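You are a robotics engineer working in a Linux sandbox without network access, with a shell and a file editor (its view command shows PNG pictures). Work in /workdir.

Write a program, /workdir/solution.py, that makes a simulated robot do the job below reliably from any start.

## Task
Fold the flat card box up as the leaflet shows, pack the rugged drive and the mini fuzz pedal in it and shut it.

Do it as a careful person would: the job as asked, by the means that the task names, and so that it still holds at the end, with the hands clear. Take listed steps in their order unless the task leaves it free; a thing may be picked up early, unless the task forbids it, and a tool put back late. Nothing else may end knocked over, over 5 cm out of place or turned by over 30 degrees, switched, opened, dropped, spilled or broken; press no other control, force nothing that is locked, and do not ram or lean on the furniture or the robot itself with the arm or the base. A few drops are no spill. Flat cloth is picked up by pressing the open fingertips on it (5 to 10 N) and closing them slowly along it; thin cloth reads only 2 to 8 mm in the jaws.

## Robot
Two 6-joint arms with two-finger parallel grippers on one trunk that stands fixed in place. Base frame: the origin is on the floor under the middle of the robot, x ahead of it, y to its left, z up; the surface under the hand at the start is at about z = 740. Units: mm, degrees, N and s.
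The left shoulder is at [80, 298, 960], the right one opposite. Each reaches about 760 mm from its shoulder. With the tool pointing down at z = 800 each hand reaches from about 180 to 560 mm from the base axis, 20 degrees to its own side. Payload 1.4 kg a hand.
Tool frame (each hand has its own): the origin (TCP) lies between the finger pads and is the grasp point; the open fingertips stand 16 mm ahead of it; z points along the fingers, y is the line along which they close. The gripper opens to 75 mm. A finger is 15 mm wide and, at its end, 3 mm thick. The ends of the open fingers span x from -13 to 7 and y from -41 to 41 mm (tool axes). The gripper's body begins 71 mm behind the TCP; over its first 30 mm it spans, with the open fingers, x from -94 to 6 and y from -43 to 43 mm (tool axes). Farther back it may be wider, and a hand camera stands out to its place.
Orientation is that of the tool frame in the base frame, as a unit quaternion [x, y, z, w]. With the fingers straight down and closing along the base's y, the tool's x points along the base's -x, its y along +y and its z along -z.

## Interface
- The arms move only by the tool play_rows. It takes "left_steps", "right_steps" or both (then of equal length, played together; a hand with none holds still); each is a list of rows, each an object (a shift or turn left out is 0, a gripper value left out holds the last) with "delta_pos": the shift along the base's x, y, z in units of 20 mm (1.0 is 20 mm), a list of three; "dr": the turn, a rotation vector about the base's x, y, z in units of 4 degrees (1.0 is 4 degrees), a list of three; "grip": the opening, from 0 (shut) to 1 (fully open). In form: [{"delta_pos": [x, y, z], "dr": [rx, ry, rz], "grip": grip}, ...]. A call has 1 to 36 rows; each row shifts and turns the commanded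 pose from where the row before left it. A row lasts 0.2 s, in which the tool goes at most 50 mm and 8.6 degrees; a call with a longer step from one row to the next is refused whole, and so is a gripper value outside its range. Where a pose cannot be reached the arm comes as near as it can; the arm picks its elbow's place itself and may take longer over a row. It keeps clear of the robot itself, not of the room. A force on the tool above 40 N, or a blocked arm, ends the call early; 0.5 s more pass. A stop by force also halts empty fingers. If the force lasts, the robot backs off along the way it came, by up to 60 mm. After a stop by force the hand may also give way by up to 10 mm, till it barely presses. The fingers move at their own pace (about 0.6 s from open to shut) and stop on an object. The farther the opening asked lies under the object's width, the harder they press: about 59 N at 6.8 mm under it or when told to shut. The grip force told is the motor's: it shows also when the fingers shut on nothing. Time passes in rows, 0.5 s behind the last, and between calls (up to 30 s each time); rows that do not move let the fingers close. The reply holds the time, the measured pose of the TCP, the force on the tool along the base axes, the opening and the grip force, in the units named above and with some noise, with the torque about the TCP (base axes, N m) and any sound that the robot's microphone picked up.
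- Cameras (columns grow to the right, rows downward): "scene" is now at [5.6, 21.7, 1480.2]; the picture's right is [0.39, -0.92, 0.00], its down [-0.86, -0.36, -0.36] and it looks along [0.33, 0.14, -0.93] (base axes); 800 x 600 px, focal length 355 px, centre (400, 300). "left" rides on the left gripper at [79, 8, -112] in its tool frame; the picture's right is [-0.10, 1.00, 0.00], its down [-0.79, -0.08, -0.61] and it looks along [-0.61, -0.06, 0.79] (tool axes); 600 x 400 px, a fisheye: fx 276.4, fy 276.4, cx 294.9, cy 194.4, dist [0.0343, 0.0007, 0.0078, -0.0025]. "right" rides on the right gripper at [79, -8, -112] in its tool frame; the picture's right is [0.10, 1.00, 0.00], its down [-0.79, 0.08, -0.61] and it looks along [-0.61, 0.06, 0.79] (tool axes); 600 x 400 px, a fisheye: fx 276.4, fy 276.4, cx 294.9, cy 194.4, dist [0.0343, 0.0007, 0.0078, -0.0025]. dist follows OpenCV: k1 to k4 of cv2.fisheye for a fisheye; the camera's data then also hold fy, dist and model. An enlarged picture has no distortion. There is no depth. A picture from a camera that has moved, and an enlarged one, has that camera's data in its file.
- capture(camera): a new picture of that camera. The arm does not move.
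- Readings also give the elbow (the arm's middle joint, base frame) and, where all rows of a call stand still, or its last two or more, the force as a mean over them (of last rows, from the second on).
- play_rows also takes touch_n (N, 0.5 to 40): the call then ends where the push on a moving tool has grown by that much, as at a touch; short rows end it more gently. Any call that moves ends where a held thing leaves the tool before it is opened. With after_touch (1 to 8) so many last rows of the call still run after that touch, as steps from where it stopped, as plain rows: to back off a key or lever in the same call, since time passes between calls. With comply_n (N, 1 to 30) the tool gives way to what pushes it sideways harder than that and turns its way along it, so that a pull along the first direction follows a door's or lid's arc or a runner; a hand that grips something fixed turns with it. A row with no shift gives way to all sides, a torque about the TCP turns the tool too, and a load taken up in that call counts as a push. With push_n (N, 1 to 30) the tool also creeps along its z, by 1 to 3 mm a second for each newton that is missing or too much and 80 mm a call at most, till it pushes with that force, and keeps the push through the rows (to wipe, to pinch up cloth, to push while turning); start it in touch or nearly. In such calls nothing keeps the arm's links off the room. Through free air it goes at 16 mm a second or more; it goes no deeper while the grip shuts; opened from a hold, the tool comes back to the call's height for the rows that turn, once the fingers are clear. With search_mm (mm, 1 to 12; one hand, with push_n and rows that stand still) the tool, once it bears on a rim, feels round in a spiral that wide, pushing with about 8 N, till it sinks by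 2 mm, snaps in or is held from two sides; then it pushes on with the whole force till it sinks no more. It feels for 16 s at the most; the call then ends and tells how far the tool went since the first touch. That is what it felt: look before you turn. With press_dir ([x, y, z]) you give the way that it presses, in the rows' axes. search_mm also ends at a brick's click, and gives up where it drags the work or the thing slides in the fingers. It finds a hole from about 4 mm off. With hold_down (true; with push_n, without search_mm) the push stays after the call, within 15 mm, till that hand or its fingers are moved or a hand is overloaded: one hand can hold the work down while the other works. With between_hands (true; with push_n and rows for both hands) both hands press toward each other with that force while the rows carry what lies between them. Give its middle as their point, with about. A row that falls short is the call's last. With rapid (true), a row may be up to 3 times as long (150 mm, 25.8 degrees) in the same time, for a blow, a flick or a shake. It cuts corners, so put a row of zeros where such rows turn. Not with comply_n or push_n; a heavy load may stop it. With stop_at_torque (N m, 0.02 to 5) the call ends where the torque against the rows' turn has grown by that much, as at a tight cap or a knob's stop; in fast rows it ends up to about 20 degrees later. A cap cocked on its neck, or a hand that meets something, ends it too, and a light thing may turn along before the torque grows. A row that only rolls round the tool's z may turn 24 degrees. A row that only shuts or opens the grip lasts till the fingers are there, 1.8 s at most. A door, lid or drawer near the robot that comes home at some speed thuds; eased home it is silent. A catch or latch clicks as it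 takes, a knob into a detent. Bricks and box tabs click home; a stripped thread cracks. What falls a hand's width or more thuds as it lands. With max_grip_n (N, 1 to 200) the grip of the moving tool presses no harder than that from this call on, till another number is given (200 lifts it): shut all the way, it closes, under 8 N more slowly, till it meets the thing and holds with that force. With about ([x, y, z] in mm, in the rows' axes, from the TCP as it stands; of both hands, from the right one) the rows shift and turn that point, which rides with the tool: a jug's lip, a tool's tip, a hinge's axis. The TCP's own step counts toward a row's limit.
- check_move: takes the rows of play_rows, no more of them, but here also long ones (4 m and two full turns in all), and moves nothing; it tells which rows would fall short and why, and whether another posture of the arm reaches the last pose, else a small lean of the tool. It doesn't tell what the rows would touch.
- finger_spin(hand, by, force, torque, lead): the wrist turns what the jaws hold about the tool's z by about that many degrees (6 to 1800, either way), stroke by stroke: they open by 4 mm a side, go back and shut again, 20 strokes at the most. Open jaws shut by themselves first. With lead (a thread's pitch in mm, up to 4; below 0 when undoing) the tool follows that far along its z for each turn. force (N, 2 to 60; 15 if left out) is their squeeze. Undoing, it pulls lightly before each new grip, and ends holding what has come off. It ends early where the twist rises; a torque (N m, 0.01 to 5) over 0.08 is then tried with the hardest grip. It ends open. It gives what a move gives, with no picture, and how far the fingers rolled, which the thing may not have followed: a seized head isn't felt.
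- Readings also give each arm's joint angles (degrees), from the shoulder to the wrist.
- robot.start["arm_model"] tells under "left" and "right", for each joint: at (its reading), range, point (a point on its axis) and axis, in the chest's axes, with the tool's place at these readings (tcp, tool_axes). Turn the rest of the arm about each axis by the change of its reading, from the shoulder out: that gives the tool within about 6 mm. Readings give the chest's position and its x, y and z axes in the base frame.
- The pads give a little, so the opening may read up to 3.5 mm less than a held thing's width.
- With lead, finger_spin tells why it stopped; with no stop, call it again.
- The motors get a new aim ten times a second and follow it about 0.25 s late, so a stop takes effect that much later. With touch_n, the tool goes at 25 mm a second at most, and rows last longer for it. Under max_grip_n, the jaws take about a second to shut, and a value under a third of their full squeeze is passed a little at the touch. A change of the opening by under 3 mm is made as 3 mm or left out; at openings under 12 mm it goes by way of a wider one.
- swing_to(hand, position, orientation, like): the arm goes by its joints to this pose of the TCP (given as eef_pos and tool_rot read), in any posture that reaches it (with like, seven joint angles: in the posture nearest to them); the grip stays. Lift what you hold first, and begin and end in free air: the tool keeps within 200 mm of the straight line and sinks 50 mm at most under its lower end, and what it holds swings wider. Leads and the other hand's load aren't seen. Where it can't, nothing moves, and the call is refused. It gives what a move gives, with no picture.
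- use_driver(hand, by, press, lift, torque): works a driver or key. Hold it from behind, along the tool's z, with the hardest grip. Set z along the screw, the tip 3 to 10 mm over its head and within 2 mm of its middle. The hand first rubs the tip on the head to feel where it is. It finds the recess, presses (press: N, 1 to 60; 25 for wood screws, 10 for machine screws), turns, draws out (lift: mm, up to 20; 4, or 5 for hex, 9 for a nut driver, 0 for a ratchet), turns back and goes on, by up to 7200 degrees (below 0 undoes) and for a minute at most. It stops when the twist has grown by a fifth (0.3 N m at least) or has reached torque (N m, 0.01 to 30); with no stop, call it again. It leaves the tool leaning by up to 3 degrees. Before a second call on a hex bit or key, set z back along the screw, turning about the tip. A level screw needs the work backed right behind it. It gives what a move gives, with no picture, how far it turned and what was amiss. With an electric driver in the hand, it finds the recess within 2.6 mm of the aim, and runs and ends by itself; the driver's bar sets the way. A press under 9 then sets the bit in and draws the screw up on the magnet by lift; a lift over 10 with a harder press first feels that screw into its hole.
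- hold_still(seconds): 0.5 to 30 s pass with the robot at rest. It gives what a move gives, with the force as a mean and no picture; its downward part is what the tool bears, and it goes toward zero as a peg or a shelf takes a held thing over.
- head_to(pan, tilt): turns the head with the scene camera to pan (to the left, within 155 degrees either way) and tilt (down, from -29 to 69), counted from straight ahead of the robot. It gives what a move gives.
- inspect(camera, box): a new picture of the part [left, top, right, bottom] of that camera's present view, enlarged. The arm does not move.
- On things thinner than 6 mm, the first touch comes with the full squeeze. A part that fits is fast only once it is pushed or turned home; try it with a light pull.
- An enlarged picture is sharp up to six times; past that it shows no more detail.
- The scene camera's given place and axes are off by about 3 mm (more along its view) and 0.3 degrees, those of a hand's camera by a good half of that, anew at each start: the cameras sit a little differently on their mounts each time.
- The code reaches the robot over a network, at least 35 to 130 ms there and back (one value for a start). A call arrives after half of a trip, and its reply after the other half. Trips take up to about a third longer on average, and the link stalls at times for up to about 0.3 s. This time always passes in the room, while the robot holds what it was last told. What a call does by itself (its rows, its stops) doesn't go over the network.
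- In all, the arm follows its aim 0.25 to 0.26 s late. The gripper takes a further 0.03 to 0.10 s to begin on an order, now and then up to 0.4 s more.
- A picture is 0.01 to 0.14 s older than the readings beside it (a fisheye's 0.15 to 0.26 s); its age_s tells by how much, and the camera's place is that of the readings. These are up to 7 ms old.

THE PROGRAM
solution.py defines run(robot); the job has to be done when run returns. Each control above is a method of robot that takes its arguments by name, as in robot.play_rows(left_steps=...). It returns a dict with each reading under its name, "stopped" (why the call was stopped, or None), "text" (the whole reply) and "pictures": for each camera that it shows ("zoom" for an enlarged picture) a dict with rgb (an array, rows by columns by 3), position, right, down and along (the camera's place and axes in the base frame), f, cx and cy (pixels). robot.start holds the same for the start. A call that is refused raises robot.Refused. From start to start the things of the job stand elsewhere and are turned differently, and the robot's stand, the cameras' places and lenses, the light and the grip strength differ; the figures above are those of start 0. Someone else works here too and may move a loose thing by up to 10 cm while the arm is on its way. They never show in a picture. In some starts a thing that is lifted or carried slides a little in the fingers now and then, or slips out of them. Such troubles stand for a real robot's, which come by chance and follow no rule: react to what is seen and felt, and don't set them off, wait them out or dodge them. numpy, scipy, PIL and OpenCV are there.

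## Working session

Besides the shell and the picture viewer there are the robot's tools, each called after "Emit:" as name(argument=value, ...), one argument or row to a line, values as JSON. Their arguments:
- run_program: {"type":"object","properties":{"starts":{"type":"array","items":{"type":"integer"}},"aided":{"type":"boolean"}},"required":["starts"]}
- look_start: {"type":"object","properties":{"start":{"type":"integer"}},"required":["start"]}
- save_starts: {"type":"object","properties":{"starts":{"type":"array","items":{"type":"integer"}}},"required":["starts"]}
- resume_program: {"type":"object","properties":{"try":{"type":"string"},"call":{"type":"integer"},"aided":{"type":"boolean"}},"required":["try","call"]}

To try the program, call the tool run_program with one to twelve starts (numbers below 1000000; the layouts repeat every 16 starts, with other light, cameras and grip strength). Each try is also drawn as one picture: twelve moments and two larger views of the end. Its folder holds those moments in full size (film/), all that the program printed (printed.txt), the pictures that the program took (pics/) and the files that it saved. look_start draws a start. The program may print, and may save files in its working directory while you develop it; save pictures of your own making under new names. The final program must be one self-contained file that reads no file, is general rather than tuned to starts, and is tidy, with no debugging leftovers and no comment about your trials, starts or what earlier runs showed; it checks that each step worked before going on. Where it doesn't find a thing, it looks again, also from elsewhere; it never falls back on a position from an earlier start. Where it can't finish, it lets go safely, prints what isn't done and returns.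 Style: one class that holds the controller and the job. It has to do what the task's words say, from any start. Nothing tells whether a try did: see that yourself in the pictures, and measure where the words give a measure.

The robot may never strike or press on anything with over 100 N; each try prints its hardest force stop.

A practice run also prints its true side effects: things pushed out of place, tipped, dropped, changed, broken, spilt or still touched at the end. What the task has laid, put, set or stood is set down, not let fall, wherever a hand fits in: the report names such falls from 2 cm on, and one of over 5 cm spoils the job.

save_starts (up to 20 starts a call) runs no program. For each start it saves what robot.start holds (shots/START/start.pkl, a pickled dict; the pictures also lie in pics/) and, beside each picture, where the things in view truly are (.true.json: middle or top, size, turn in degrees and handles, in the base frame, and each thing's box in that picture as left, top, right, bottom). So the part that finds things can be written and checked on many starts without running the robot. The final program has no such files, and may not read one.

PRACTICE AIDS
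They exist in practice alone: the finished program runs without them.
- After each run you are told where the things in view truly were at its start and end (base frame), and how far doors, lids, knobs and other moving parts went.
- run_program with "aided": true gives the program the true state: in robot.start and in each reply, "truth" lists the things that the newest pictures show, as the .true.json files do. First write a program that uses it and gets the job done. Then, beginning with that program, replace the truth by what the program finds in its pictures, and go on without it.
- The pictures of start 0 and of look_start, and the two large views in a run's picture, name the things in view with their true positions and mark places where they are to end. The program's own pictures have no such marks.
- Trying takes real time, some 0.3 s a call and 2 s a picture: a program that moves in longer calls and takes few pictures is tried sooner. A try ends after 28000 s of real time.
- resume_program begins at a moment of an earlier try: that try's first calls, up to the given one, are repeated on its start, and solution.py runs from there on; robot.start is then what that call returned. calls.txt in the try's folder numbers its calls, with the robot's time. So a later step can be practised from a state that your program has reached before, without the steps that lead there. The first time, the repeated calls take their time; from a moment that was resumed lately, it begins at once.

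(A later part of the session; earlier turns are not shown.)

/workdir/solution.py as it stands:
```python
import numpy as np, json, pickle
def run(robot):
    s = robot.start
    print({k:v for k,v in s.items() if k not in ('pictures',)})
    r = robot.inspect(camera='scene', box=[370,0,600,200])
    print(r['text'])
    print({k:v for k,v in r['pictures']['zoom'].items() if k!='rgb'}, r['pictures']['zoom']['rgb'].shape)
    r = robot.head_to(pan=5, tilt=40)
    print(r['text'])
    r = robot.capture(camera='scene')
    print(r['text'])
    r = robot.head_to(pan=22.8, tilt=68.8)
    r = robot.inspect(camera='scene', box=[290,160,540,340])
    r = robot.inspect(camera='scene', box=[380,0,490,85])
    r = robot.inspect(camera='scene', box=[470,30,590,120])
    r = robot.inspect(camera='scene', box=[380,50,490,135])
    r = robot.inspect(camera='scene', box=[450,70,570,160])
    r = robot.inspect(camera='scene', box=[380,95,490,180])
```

View /workdir/runs/002_start0/pics/001_zoom.png

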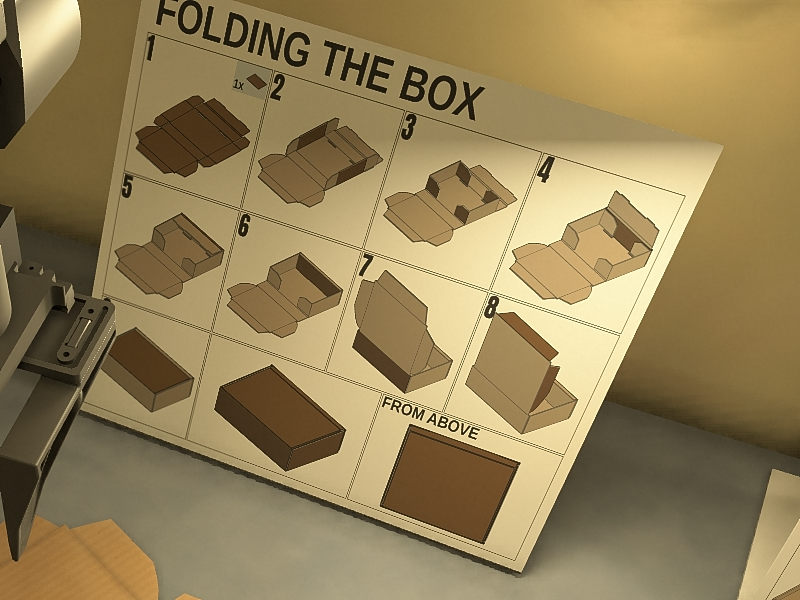

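View /workdir/runs/002_start0/pics/005_zoom.png

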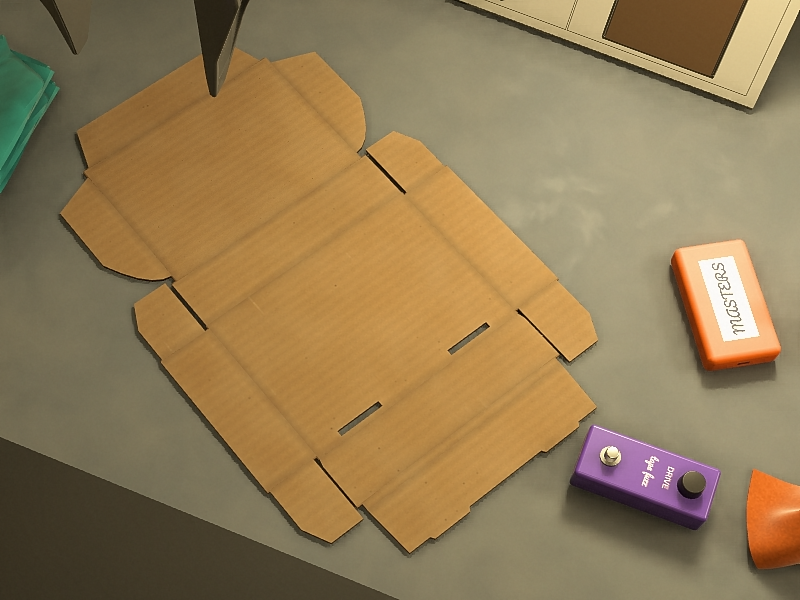

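View /workdir/runs/002_start0/film.png

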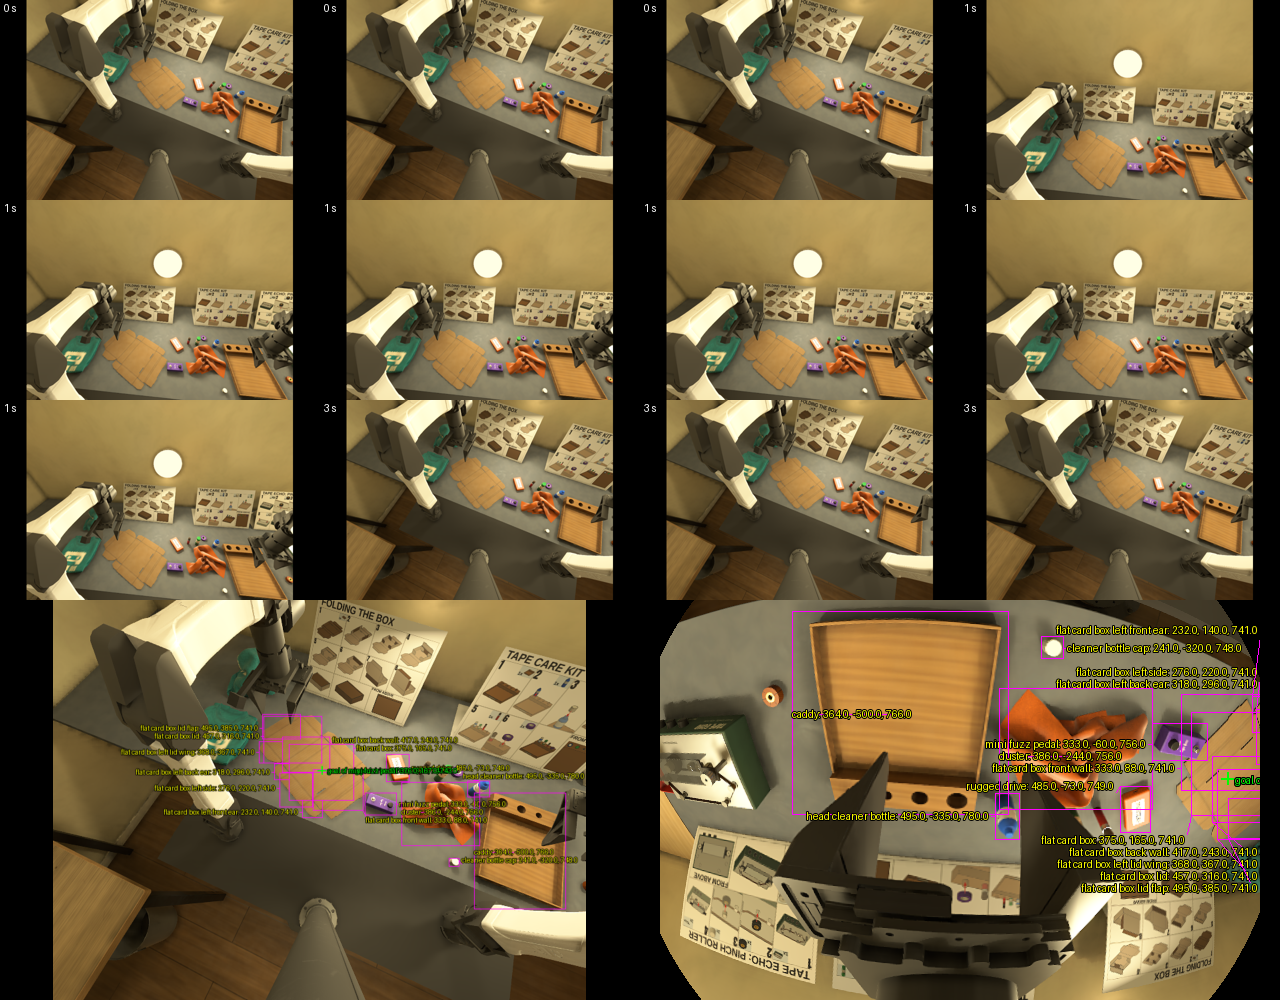

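View /workdir/runs/002_start0/pics/006_zoom.png

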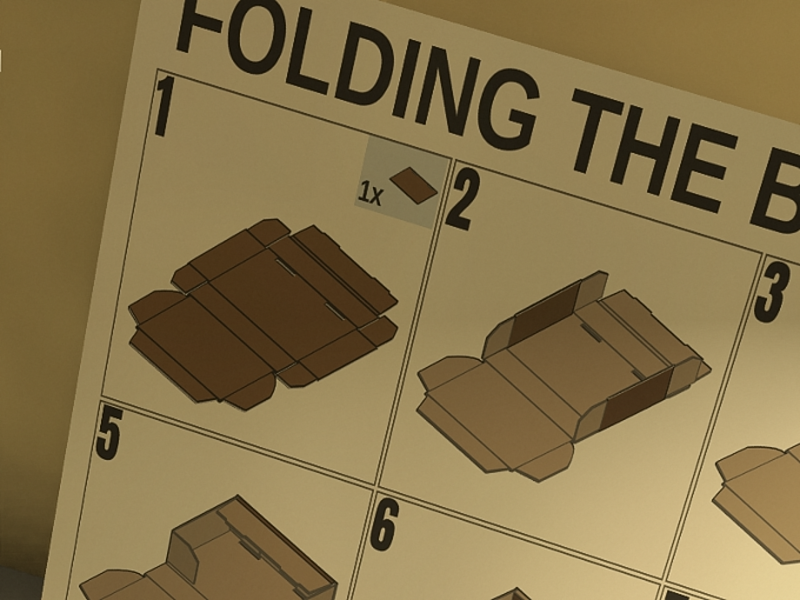

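View /workdir/runs/002_start0/pics/007_zoom.png

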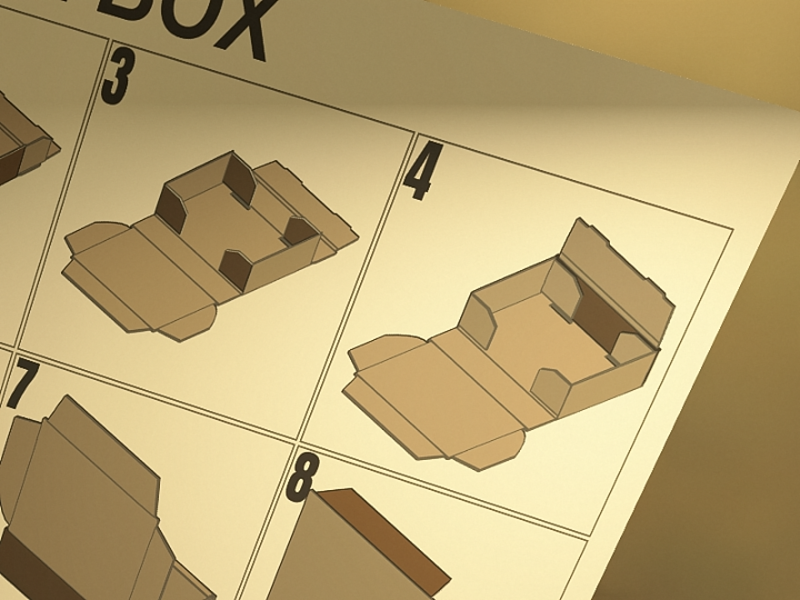

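View /workdir/runs/002_start0/pics/008_zoom.png

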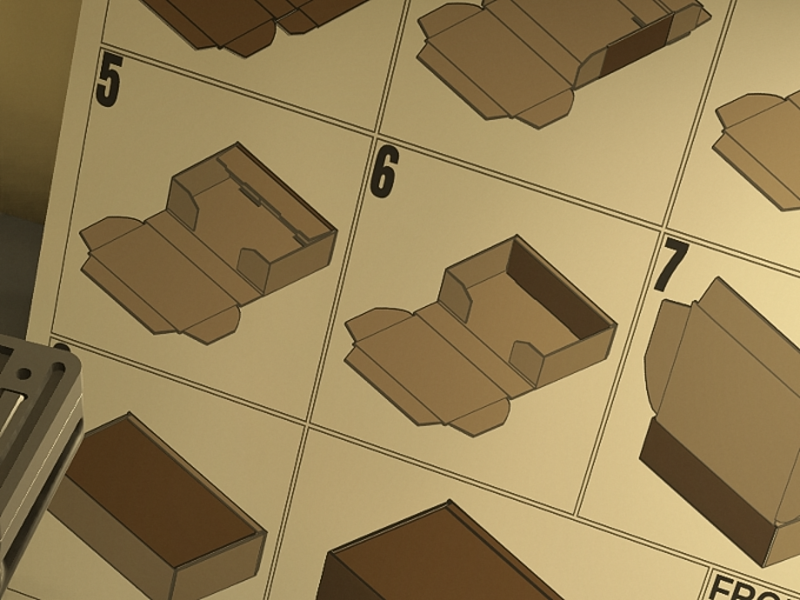

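View /workdir/runs/002_start0/pics/009_zoom.png

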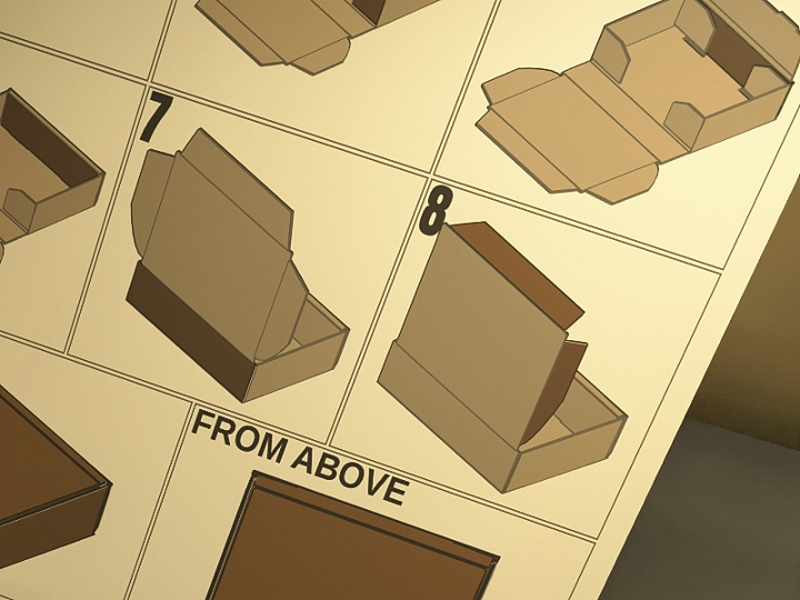

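```bash
cd /workdir && python3 - <<'EOF'
import json,pickle,numpy as np,cv2
ims=[]
for s in range(16):
    d=pickle.load(open(f'shots/{s}/start.pkl','rb'))
    th={}
    for c in ['scene','left','right']:
        for t in json.load(open(f'shots/{s}/pics/000_{c}.true.json'))['things']: th[t['name']]=t
    print(s, d['head pan, tilt'], d['left_eef_pos'], d['right_eef_pos'], d['chest position'])
    for n,t in th.items():
        if 'size' in t: print('    ',n,t.get('centre',t.get('top')),t['size'],t['yaw'])
    ims.append(d['pictures']['scene']['rgb'][:,:,::-1])
for k in range(4):
    g=np.vstack([np.hstack(ims[4*k:4*k+2]),np.hstack(ims[4*k+2:4*k+4])])
    cv2.imwrite(f'pics/ov{k}.png',g)
EOF
```

```text
0 [22.8, 68.8] [334.0, 271.1, 1023.3] [286.3, -420.7, 981.5] [-0.1, 0.0, 960.3]
     flat card box [375.0, 165.0, 741.0] [183.0, 133.0, 3.0] -29.0
     rugged drive [485.0, -73.0, 749.0] [54.0, 96.0, 18.0] -58.0
     flat card box inside [376.0, 167.0, 743.0] [156.0, 96.0] -29.0
     mini fuzz pedal [333.0, -60.0, 756.0] [40.0, 92.0, 33.0] -179.0
     cleaner bottle cap [241.0, -320.0, 748.0] [21.0, 21.0, 17.0] 90.0
     caddy [364.0, -500.0, 766.0] [228.0, 276.0, 52.0] -90.0
     head cleaner bottle [495.0, -335.0, 780.0] [30.0, 30.0, 80.0] -90.0
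1 [-1.3, 52.5] [340.0, 205.5, 951.2] [282.3, -433.7, 972.7] [-0.0, 0.2, 960.0]
     flat card box [404.0, 133.0, 741.0] [183.0, 133.0, 3.0] -67.0
     rugged drive [525.0, -71.0, 749.0] [54.0, 96.0, 18.0] -58.0
     flat card box inside [406.0, 134.0, 743.0] [156.0, 96.0] -67.0
     mini fuzz pedal [345.0, -71.0, 756.0] [40.0, 92.0, 33.0] -123.0
     cleaner bottle cap [291.0, -320.0, 748.0] [21.0, 21.0, 17.0] 90.0
     caddy [414.0, -500.0, 766.0] [228.0, 276.0, 52.0] -90.0
2 [4.1, 63.7] [317.7, 532.4, 952.4] [269.5, -456.8, 984.0] [0.2, -0.1, 959.9]
     flat card box [430.0, 100.0, 741.0] [183.0, 133.0, 3.0] -83.0
     rugged drive [468.0, -135.0, 749.0] [54.0, 96.0, 18.0] 177.0
     flat card box inside [432.0, 100.0, 743.0] [156.0, 96.0] -83.0
     mini fuzz pedal [333.0, -101.0, 756.0] [40.0, 92.0, 33.0] -61.0
     folded teal t-shirt [423.0, 512.0, 750.0] [215.0, 244.0, 21.0] -91.0
     cleaner bottle cap [291.0, -370.0, 748.0] [21.0, 21.0, 17.0] 90.0
     caddy [414.0, -550.0, 766.0] [228.0, 276.0, 52.0] -90.0
     head cleaner bottle [545.0, -385.0, 780.0] [30.0, 30.0, 80.0] -90.0
     cracked roller [375.0, -750.0, 747.0] [31.0, 31.0, 14.0] -90.0
     swab tube [550.0, -265.0, 780.0] [25.0, 25.0, 80.0] -90.0
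3 [15.0, 59.0] [300.6, 259.1, 950.0] [368.9, -459.7, 951.9] [-0.2, 0.1, 960.1]
     flat card box [489.0, 223.0, 741.0] [183.0, 133.0, 3.0] -85.0
     rugged drive [552.0, -7.0, 749.0] [54.0, 96.0, 18.0] 88.0
     flat card box inside [490.0, 223.0, 743.0] [156.0, 96.0] -85.0
     mini fuzz pedal [410.0, 9.0, 756.0] [40.0, 92.0, 33.0] -86.0
     caddy [464.0, -450.0, 766.0] [228.0, 276.0, 52.0] -90.0
     cleaner bottle cap [341.0, -270.0, 748.0] [21.0, 21.0, 17.0] 90.0
     cracked roller [425.0, -650.0, 747.0] [31.0, 31.0, 14.0] -90.0
     cover nut [510.0, -742.0, 844.0] [24.0, 24.0, 15.0] -90.0
     head cleaner bottle [595.0, -285.0, 780.0] [30.0, 30.0, 80.0] -90.0
4 [13.5, 62.5] [318.4, 238.1, 974.6] [287.3, -421.6, 993.3] [-0.2, -0.1, 960.1]
     flat card box [450.0, 192.0, 741.0] [183.0, 133.0, 3.0] -122.0
     rugged drive [566.0, -74.0, 749.0] [54.0, 96.0, 18.0] 15.0
     flat card box inside [451.0, 191.0, 743.0] [156.0, 96.0] -122.0
     mini fuzz pedal [439.0, -42.0, 756.0] [40.0, 92.0, 33.0] 58.0
     cleaner bottle cap [341.0, -320.0, 748.0] [21.0, 21.0, 17.0] 90.0
     caddy [464.0, -500.0, 766.0] [228.0, 276.0, 52.0] -90.0
5 [12.5, 59.9] [305.8, 254.5, 951.0] [302.2, -381.3, 948.7] [-0.1, 0.0, 960.1]
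     flat card box [464.0, 282.0, 741.0] [183.0, 133.0, 3.0] -90.0
     rugged drive [615.0, 0.0, 749.0] [54.0, 96.0, 18.0] 123.0
     flat card box inside [466.0, 282.0, 743.0] [156.0, 96.0] -90.0
     mini fuzz pedal [457.0, 43.0, 756.0] [40.0, 92.0, 33.0] 91.0
     cleaner bottle cap [341.0, -270.0, 748.0] [21.0, 21.0, 17.0] 90.0
     caddy [464.0, -450.0, 766.0] [228.0, 276.0, 52.0] -90.0
6 [11.9, 63.1] [318.4, 238.9, 975.2] [283.6, -421.4, 982.8] [0.0, -0.1, 959.9]
     flat card box [386.0, 166.0, 741.0] [183.0, 133.0, 3.0] -103.0
     rugged drive [507.0, -55.0, 749.0] [54.0, 96.0, 18.0] -103.0
     flat card box inside [387.0, 166.0, 743.0] [156.0, 96.0] -103.0
     mini fuzz pedal [299.0, -76.0, 756.0] [40.0, 92.0, 33.0] -38.0
     cleaner bottle cap [241.0, -320.0, 748.0] [21.0, 21.0, 17.0] 90.0
     caddy [364.0, -500.0, 766.0] [228.0, 276.0, 52.0] -90.0
7 [3.0, 59.4] [310.9, 117.9, 1001.4] [294.0, -158.8, 1004.2] [0.1, 0.1, 959.9]
     flat card box [468.0, 97.0, 741.0] [183.0, 133.0, 3.0] -71.0
     rugged drive [626.0, -120.0, 749.0] [54.0, 96.0, 18.0] -119.0
     flat card box inside [470.0, 98.0, 743.0] [156.0, 96.0] -71.0
     mini fuzz pedal [380.0, -175.0, 756.0] [40.0, 92.0, 33.0] 94.0
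     cleaner bottle cap [341.0, -420.0, 748.0] [21.0, 21.0, 17.0] 90.0
     dust brush [600.0, -255.0, 776.0] [18.0, 18.0, 73.0] -90.0
8 [18.3, 68.8] [342.5, 341.3, 985.0] [301.4, -382.3, 946.7] [-0.1, 0.0, 960.0]
     flat card box [286.0, 208.0, 741.0] [183.0, 133.0, 3.0] -75.0
     rugged drive [450.0, 7.0, 749.0] [54.0, 96.0, 18.0] -69.0
     flat card box inside [288.0, 209.0, 743.0] [156.0, 96.0] -75.0
     mini fuzz pedal [310.0, -26.0, 756.0] [40.0, 92.0, 33.0] 112.0
     caddy [314.0, -450.0, 766.0] [228.0, 276.0, 52.0] -90.0
     head cleaner bottle [445.0, -285.0, 780.0] [30.0, 30.0, 80.0] -90.0
     cleaner bottle cap [191.0, -270.0, 748.0] [21.0, 21.0, 17.0] 90.0
     swab tube [450.0, -165.0, 780.0] [25.0, 25.0, 80.0] -90.0
9 [5.7, 65.9] [307.6, 124.5, 978.9] [363.5, -233.2, 950.3] [0.0, 0.2, 959.8]
     flat card box [394.0, 47.0, 741.0] [183.0, 133.0, 3.0] -71.0
     rugged drive [507.0, -165.0, 749.0] [54.0, 96.0, 18.0] 179.0
     flat card box inside [396.0, 48.0, 743.0] [156.0, 96.0] -71.0
     mini fuzz pedal [299.0, -156.0, 756.0] [40.0, 92.0, 33.0] -137.0
     dust brush [500.0, -255.0, 776.0] [18.0, 18.0, 73.0] -90.0
     swab tube [500.0, -315.0, 780.0] [25.0, 25.0, 80.0] -90.0
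10 [4.3, 54.5] [324.7, 225.7, 951.1] [290.3, -418.1, 948.0] [-0.1, -0.0, 959.9]
     flat card box [507.0, 239.0, 741.0] [183.0, 133.0, 3.0] -146.0
     rugged drive [594.0, -88.0, 749.0] [54.0, 96.0, 18.0] -5.0
     flat card box inside [508.0, 238.0, 743.0] [156.0, 96.0] -146.0
     mini fuzz pedal [470.0, -59.0, 756.0] [40.0, 92.0, 33.0] -80.0
     cleaner bottle cap [391.0, -320.0, 748.0] [21.0, 21.0, 17.0] 90.0
     caddy [514.0, -500.0, 766.0] [228.0, 276.0, 52.0] -90.0
11 [-12.4, 65.1] [271.7, 52.9, 979.3] [315.9, -239.9, 1020.9] [0.1, 0.1, 960.1]
     flat card box [370.0, 47.0, 741.0] [183.0, 133.0, 3.0] -76.0
     rugged drive [413.0, -160.0, 749.0] [54.0, 96.0, 18.0] -11.0
     flat card box inside [371.0, 47.0, 743.0] [156.0, 96.0] -76.0
     mini fuzz pedal [298.0, -165.0, 756.0] [40.0, 92.0, 33.0] 147.0
     dust brush [500.0, -255.0, 776.0] [18.0, 18.0, 73.0] -90.0
     swab tube [500.0, -315.0, 780.0] [25.0, 25.0, 80.0] -90.0
12 [-4.0, 59.1] [266.1, 52.7, 1009.1] [233.0, -491.7, 1009.4] [-0.1, -0.1, 960.0]
     flat card box [441.0, 22.0, 741.0] [183.0, 133.0, 3.0] -90.0
     rugged drive [571.0, -219.0, 749.0] [54.0, 96.0, 18.0] 153.0
     flat card box inside [443.0, 22.0, 743.0] [156.0, 96.0] -90.0
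     mini fuzz pedal [374.0, -228.0, 756.0] [40.0, 92.0, 33.0] 29.0
     cleaner bottle cap [341.0, -470.0, 748.0] [21.0, 21.0, 17.0] 90.0
13 [-0.9, 63.6] [318.9, 108.6, 951.4] [328.8, -222.2, 1004.5] [0.0, -0.1, 959.7]
     flat card box [332.0, 72.0, 741.0] [183.0, 133.0, 3.0] -71.0
     rugged drive [481.0, -154.0, 749.0] [54.0, 96.0, 18.0] -56.0
     flat card box inside [333.0, 72.0, 743.0] [156.0, 96.0] -71.0
     mini fuzz pedal [343.0, -172.0, 756.0] [40.0, 92.0, 33.0] 107.0
14 [0.0, 62.7] [295.3, 152.9, 1018.6] [304.1, -132.7, 979.9] [0.1, -0.0, 960.0]
     flat card box [351.0, 148.0, 741.0] [183.0, 133.0, 3.0] -104.0
     rugged drive [499.0, -144.0, 749.0] [54.0, 96.0, 18.0] -76.0
     flat card box inside [353.0, 147.0, 743.0] [156.0, 96.0] -104.0
     mini fuzz pedal [295.0, -167.0, 756.0] [40.0, 92.0, 33.0] -84.0
     dust brush [500.0, -255.0, 776.0] [18.0, 18.0, 73.0] -90.0
     swab tube [500.0, -315.0, 780.0] [25.0, 25.0, 80.0] -90.0
15 [13.7, 61.6] [326.8, 224.2, 982.7] [258.7, -76.0, 986.6] [0.0, -0.1, 960.0]
     flat card box [380.0, 167.0, 741.0] [183.0, 133.0, 3.0] -73.0
     rugged drive [559.0, -45.0, 749.0] [54.0, 96.0, 18.0] -125.0
     flat card box inside [382.0, 167.0, 743.0] [156.0, 96.0] -73.0
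     mini fuzz pedal [368.0, -75.0, 756.0] [40.0, 92.0, 33.0] -23.0
```

View /workdir/pics/ov0.png

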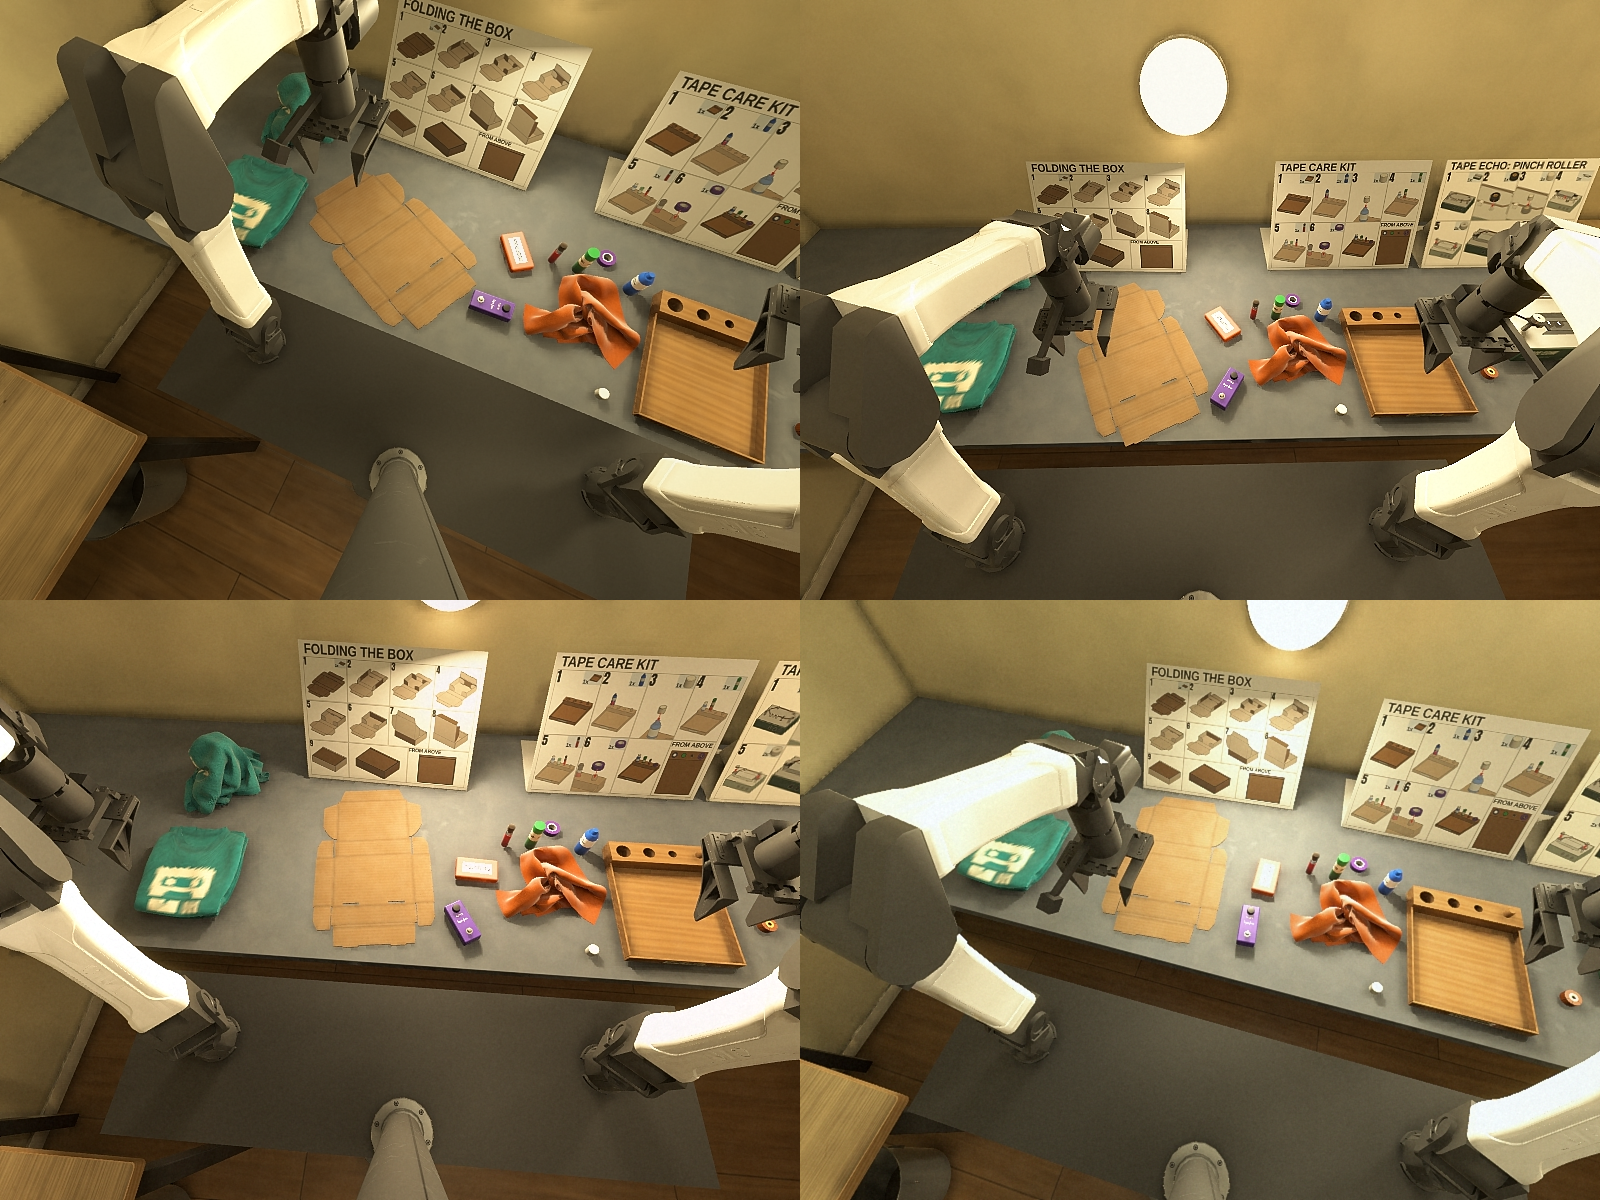

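View /workdir/pics/ov1.png

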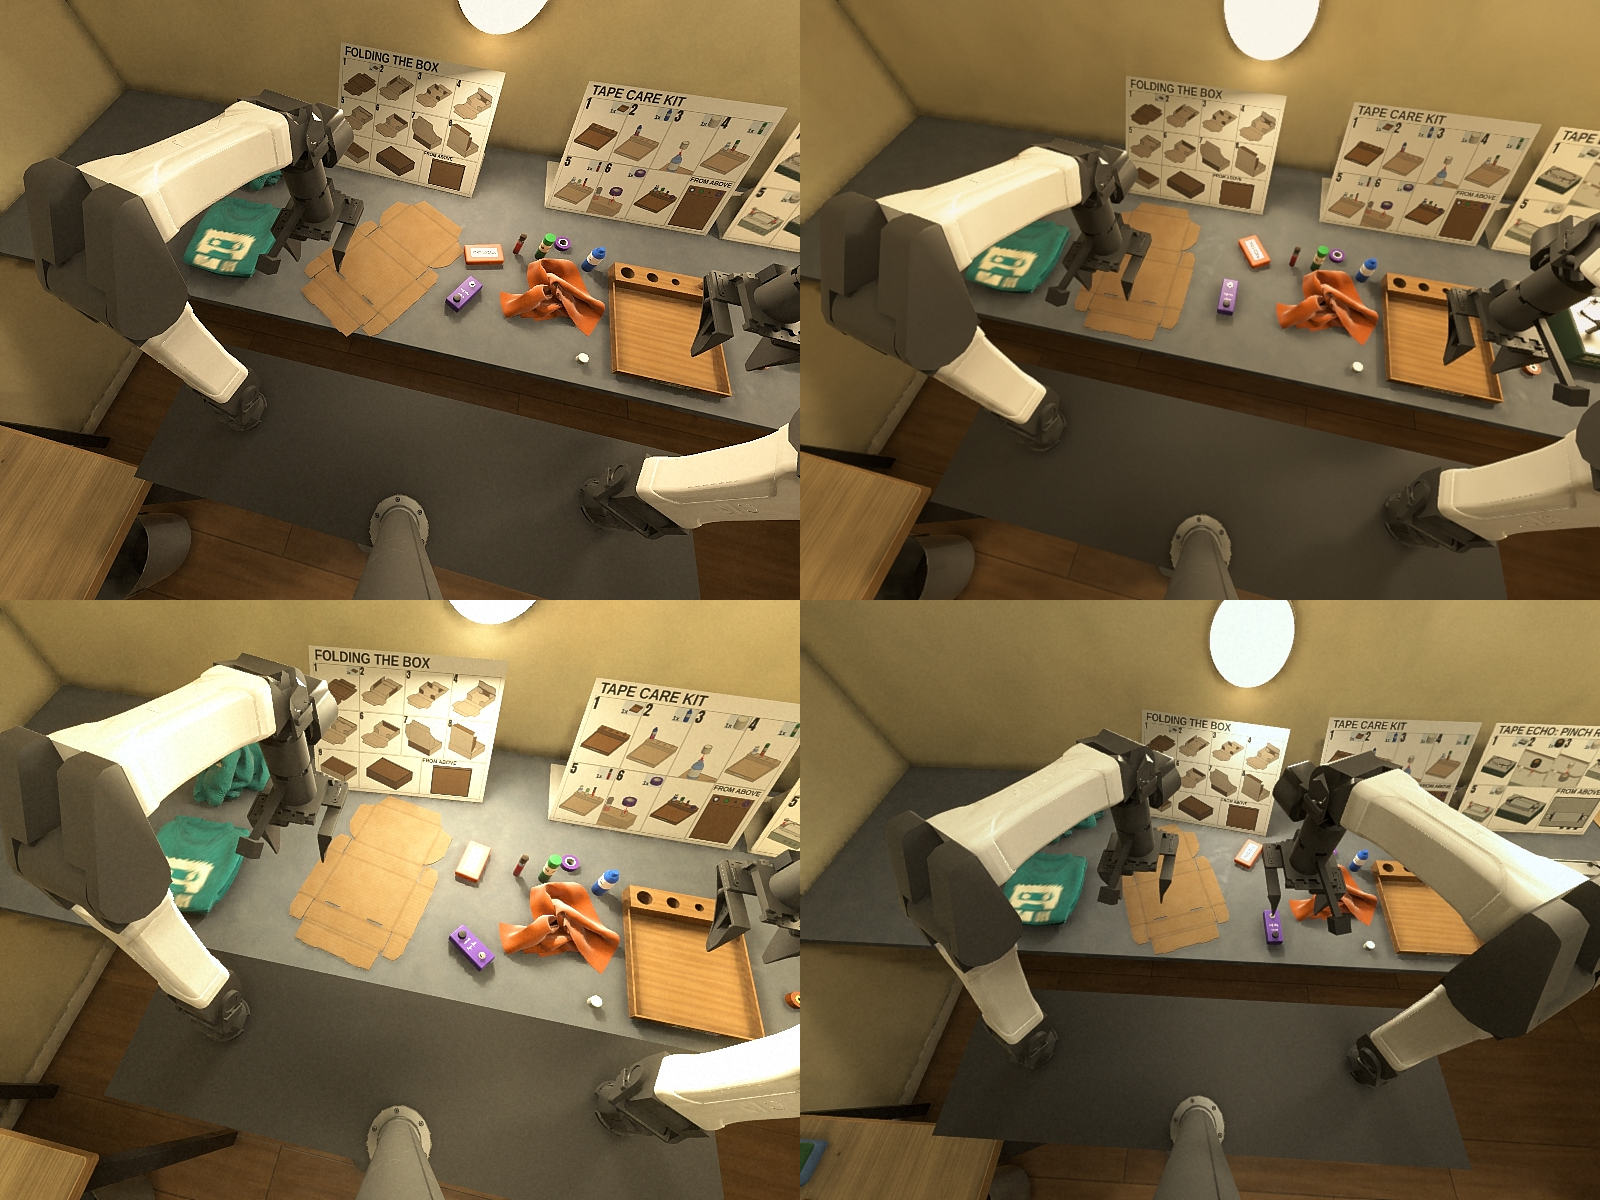

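View /workdir/pics/ov2.png

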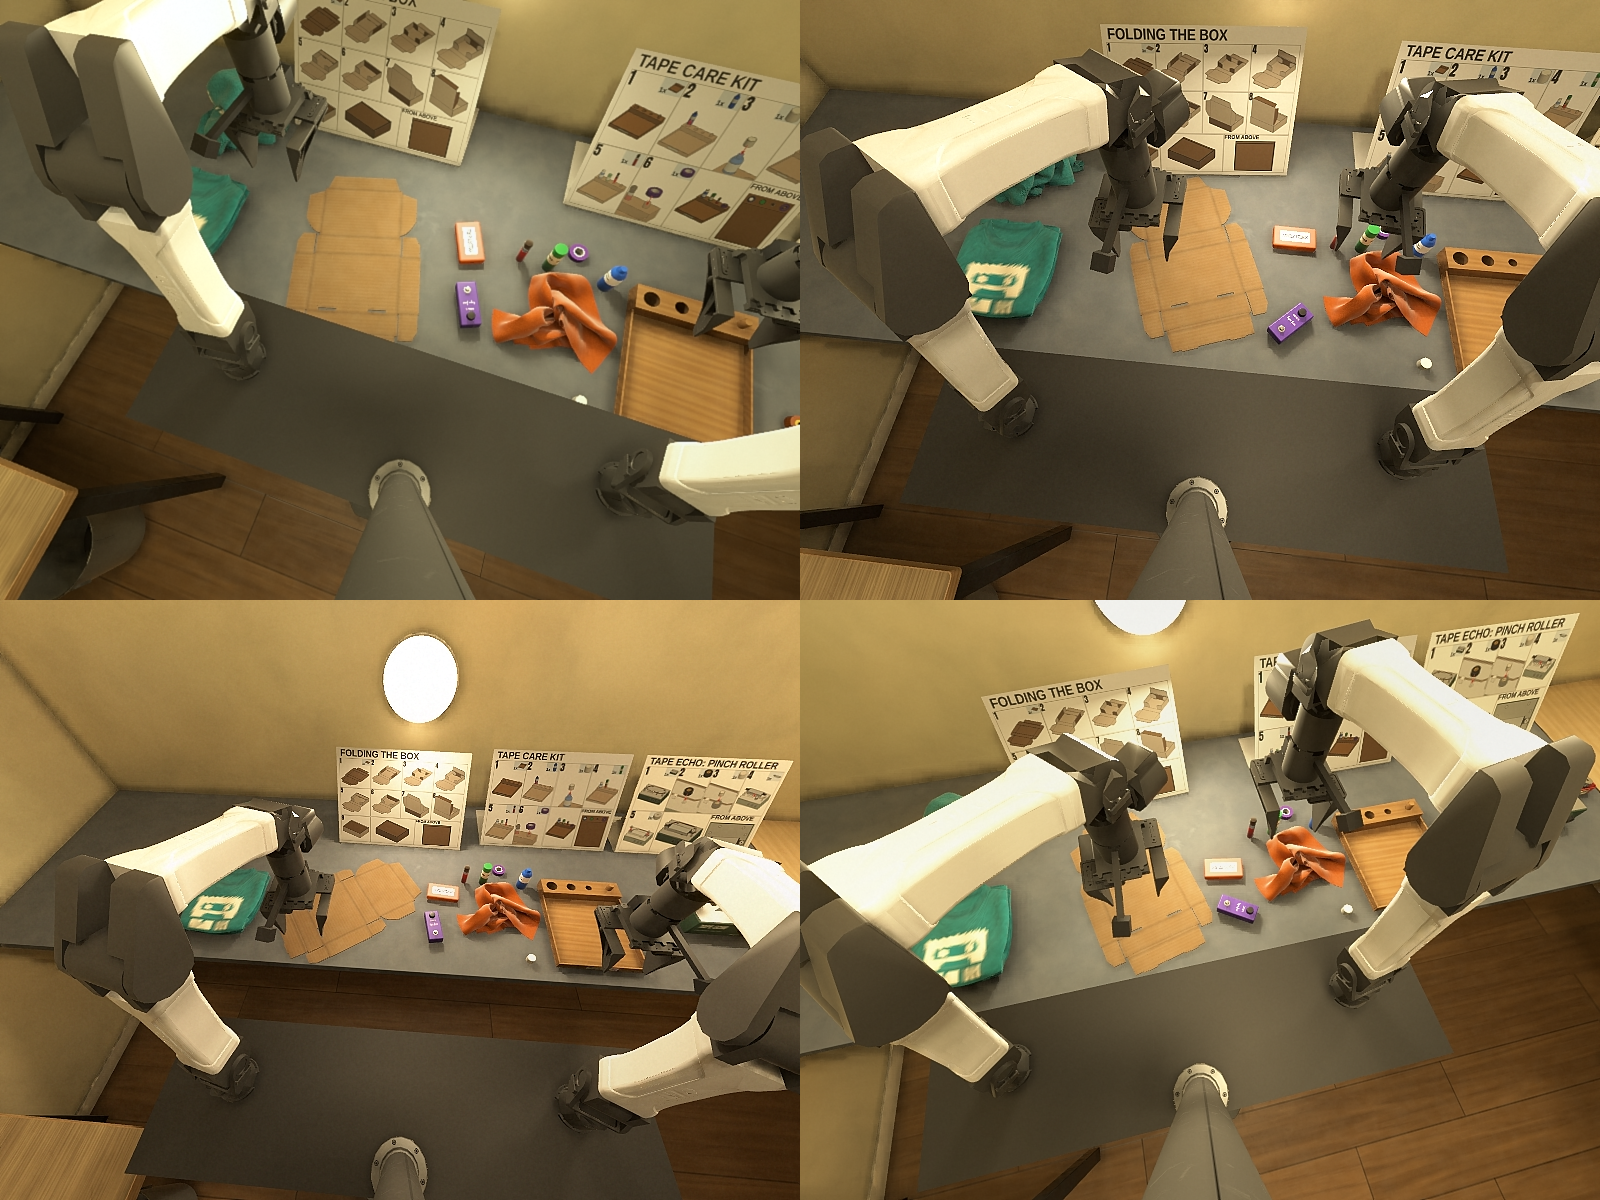

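View /workdir/pics/ov3.png

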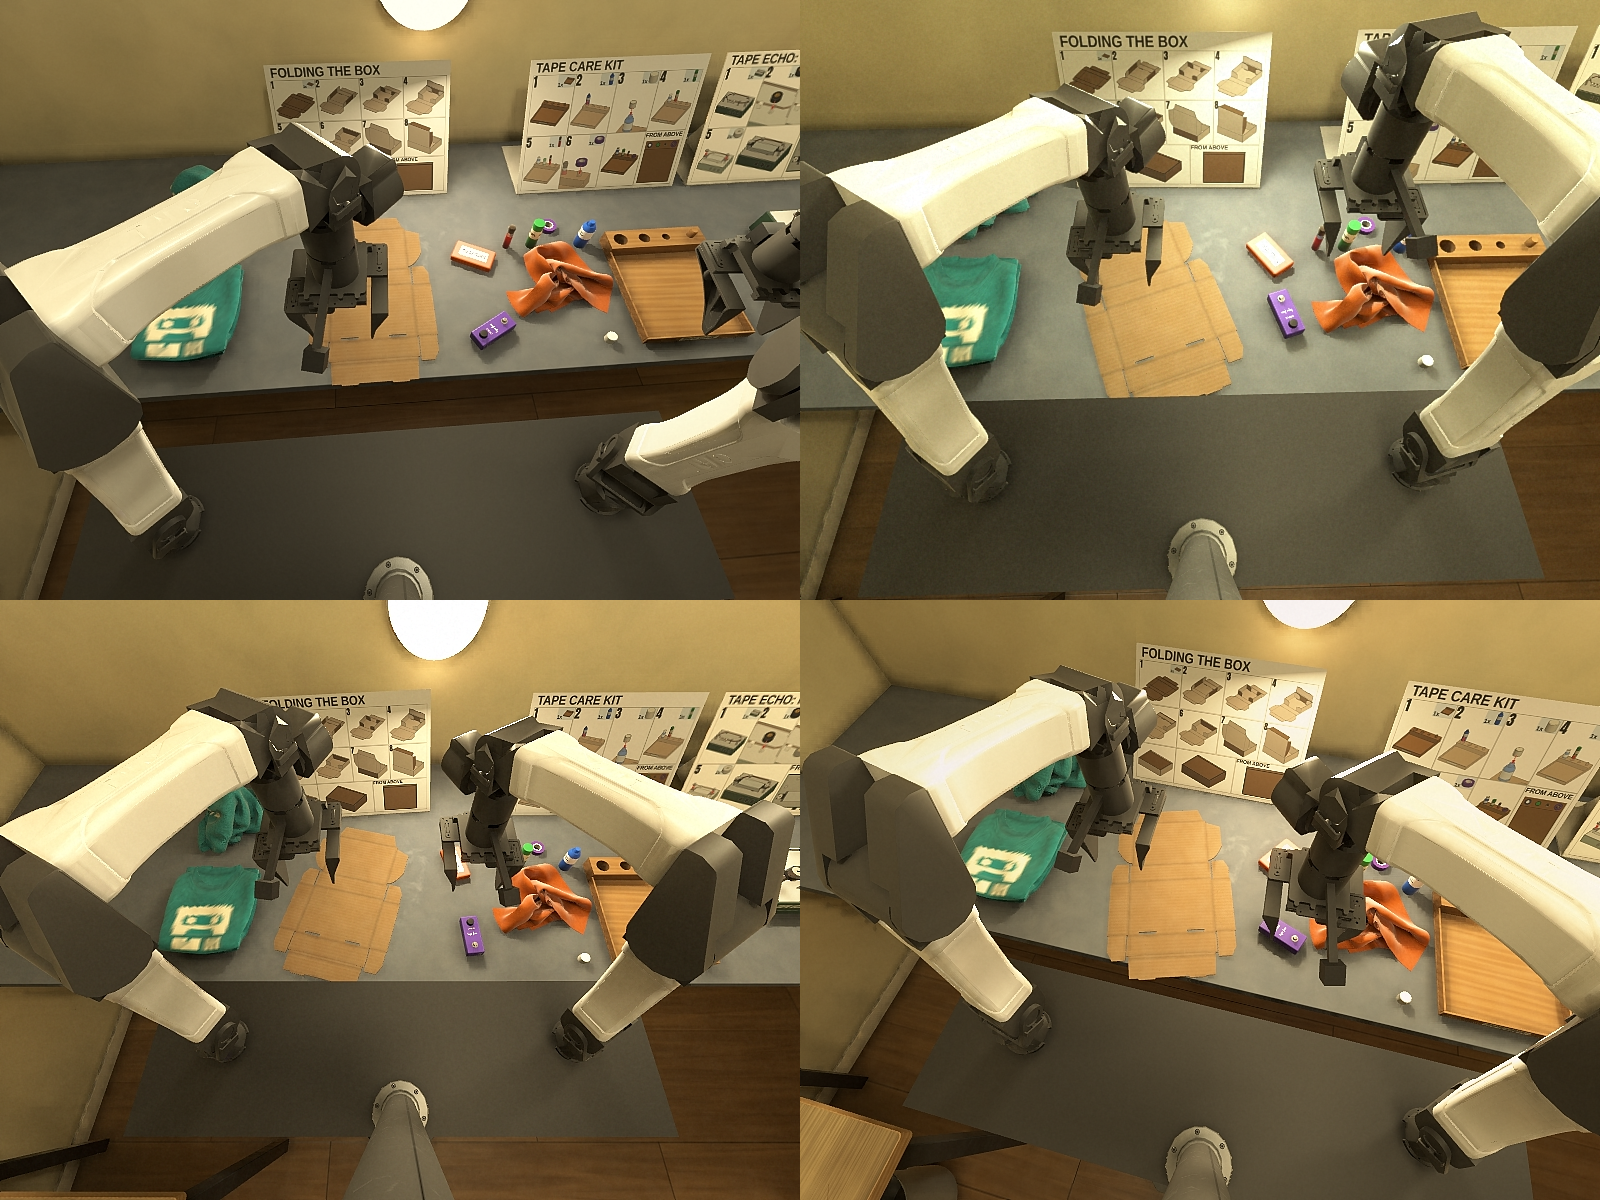

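```bash
mkdir -p /workdir/dev && cd /workdir && cat > dev/lib0.py <<'EOF'
import numpy as np, cv2, pickle, time
from scipy.spatial.transform import Rotation as Rot

def rv(v): return cv2.Rodrigues(np.asarray(v,float).reshape(3))[0]
def logR(R): return Rot.from_matrix(R).as_rotvec()
def Rx(a): return rv([np.radians(a),0,0])
def Ry(a): return rv([0,np.radians(a),0])
def Rz(a): return rv([0,0,np.radians(a)])
DOWN=np.diag([-1.,1,-1])
np.set_printoptions(precision=1,suppress=True,linewidth=200)

def project(cam,P):
    P=np.asarray(P,float)-cam['position']
    x,y,z=P@np.asarray(cam['right']),P@np.asarray(cam['down']),P@np.asarray(cam['along'])
    if cam.get('model')=='fisheye':
        r=np.hypot(x,y)+1e-9; th=np.arctan2(r,z); k=cam['dist']
        d=th*(1+k[0]*th**2+k[1]*th**4+k[2]*th**6+k[3]*th**8)/r
        return np.stack([cam['cx']+cam['f']*x*d,cam['cy']+cam['fy']*y*d],-1)
    return np.stack([cam['cx']+cam['f']*x/z,cam['cy']+cam['f']*y/z],-1)

class Bot:
    def __init__(s,robot):
        s.r=robot; s.last=robot.start; s.n=0; s.log=[]
        s.cmd={h:s.pose(h) for h in ('left','right')}
        s.scene=robot.start['pictures'].get('scene')
    def pose(s,h):
        return np.array(s.last[h+'_eef_pos']),Rot.from_quat(s.last[h+'_tool_rot']).as_matrix()
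    def call(s,name,**kw):
        r=getattr(s.r,name)(**kw); s.n+=1
        if 'left_eef_pos' in r: s.last=r
        s.log.append(dict(n=s.n,name=name,cmd={h:(s.cmd[h][0].copy(),s.cmd[h][1].copy()) for h in s.cmd},last={k:v for k,v in s.last.items() if k not in('pictures','text')},truth=r.get('truth'),pics=list(r.get('pictures',{}))))
        pickle.dump(s.log,open('log.pkl','wb'))
        if 'scene' in r.get('pictures',{}): s.scene=r['pictures']['scene']
        return r
    def move(s,speed=30,turn=6,settle=0,opt={},**goals):
        paths={}
        for h,g in goals.items():
            if isinstance(g,tuple): g=[g]
            p,R=s.cmd[h]; rows=[]
            for w in g:
                p1=np.asarray(w[0],float) if w[0] is not None else p; R1=w[1] if w[1] is not None else R
                d=np.degrees(logR(R1@R.T))
                n=int(max(1,np.ceil(np.linalg.norm(p1-p)/speed),np.ceil(np.linalg.norm(d)/turn)))
                for i in range(n):
                    row=dict(delta_pos=list((p1-p)/n/20),dr=list(d/n/4))
                    if len(w)>2: row['grip']=w[2]/75
                    rows.append(row)
                p,R=p1,R1
            s.cmd[h]=(p,R); paths[h]=rows
        N=max(len(v) for v in paths.values())+settle
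        for v in paths.values(): v+= [dict(delta_pos=[0,0,0])]*(N-len(v))
        for i in range(0,N,36):
            r=s.call('play_rows',**{h+'_steps':v[i:i+36] for h,v in paths.items()},**opt)
            if r['stopped']: print('STOP',r['stopped']); break
        for h in goals: s.show(h)
        return r
    def show(s,h):
        p,R=s.pose(h); r=s.last
        print(s.n,r['t'],h,'p',p,'err',p-s.cmd[h][0],np.degrees(logR(R@s.cmd[h][1].T)),'F',r[h+'_ft_force'],'w',r[h+'_gripper_width'],'q',r[h+'_joint angles'])
    def zoom(s,P,z=6):
        u,v=project(s.scene,P); w,h=400/z,300/z
        u=np.clip(u,w,800-w); v=np.clip(v,h,600-h)
        return s.call('inspect',camera='scene',box=[int(u-w),int(v-h),int(u+w),int(v+h)])
EOF
cat > dev/e1.py <<'EOF'
def run(robot):
    b=Bot(robot)
    t0=time.time()
    r=b.call('head_to',pan=0,tilt=62); print(r.keys(), r['pictures'].keys())
    r=b.move(left=([300,350,950],DOWN),right=([300,-350,950],DOWN)); print(r['text'], r['pictures'].keys(), time.time()-t0)
    r=b.move(left=(None,None),right=(None,None))
    r=b.move(left=(None,None),right=(None,None))
    r=b.move(left=(None,None),right=(None,None))
    r=b.call('capture',camera='scene'); print(r.keys(), time.time()-t0)
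    b.zoom([400,47,740],3)
    # side views of the gripper
    for R,g in [(Rx(-80)@DOWN,75),(Rx(-80)@DOWN,0),(Rx(-80)@Rz(-90)@DOWN,0),(Rx(-80)@Rz(-90)@DOWN,75),(Rx(-80)@Rz(-170)@DOWN,40)]:
        r=b.move(left=([300,-30,1100],R,g),settle=3)
        p,R=b.pose('left')
        b.zoom(p-50*R[:,2],3)
        b.zoom(p-15*R[:,2],6)
        print(time.time()-t0)
    print(b.call('check_move',left_steps=[dict(delta_pos=[25,0,0])])['text'])
EOF
cat dev/lib0.py dev/e1.py > solution.py; python3 -c "
import pkgutil; print([m.name for m in pkgutil.iter_modules() if 'site-packages' in str(m.module_finder) or 'dist-packages' in str(m.module_finder)])"; which gcc g++ cc
```

```text
['OpenGL', 'PIL', 'absl', 'etils', 'fsspec', 'glfw', 'importlib_resources', 'mujoco', 'numpy', 'scipy', 'typing_extensions', 'zipp']which: no gcc in (/usr/local/sbin:/usr/local/bin:/usr/sbin:/usr/bin:/sbin:/bin)
which: no g++ in (/usr/local/sbin:/usr/local/bin:/usr/sbin:/usr/bin:/sbin:/bin)
which: no cc in (/usr/local/sbin:/usr/local/bin:/usr/sbin:/usr/bin:/sbin:/bin)
```

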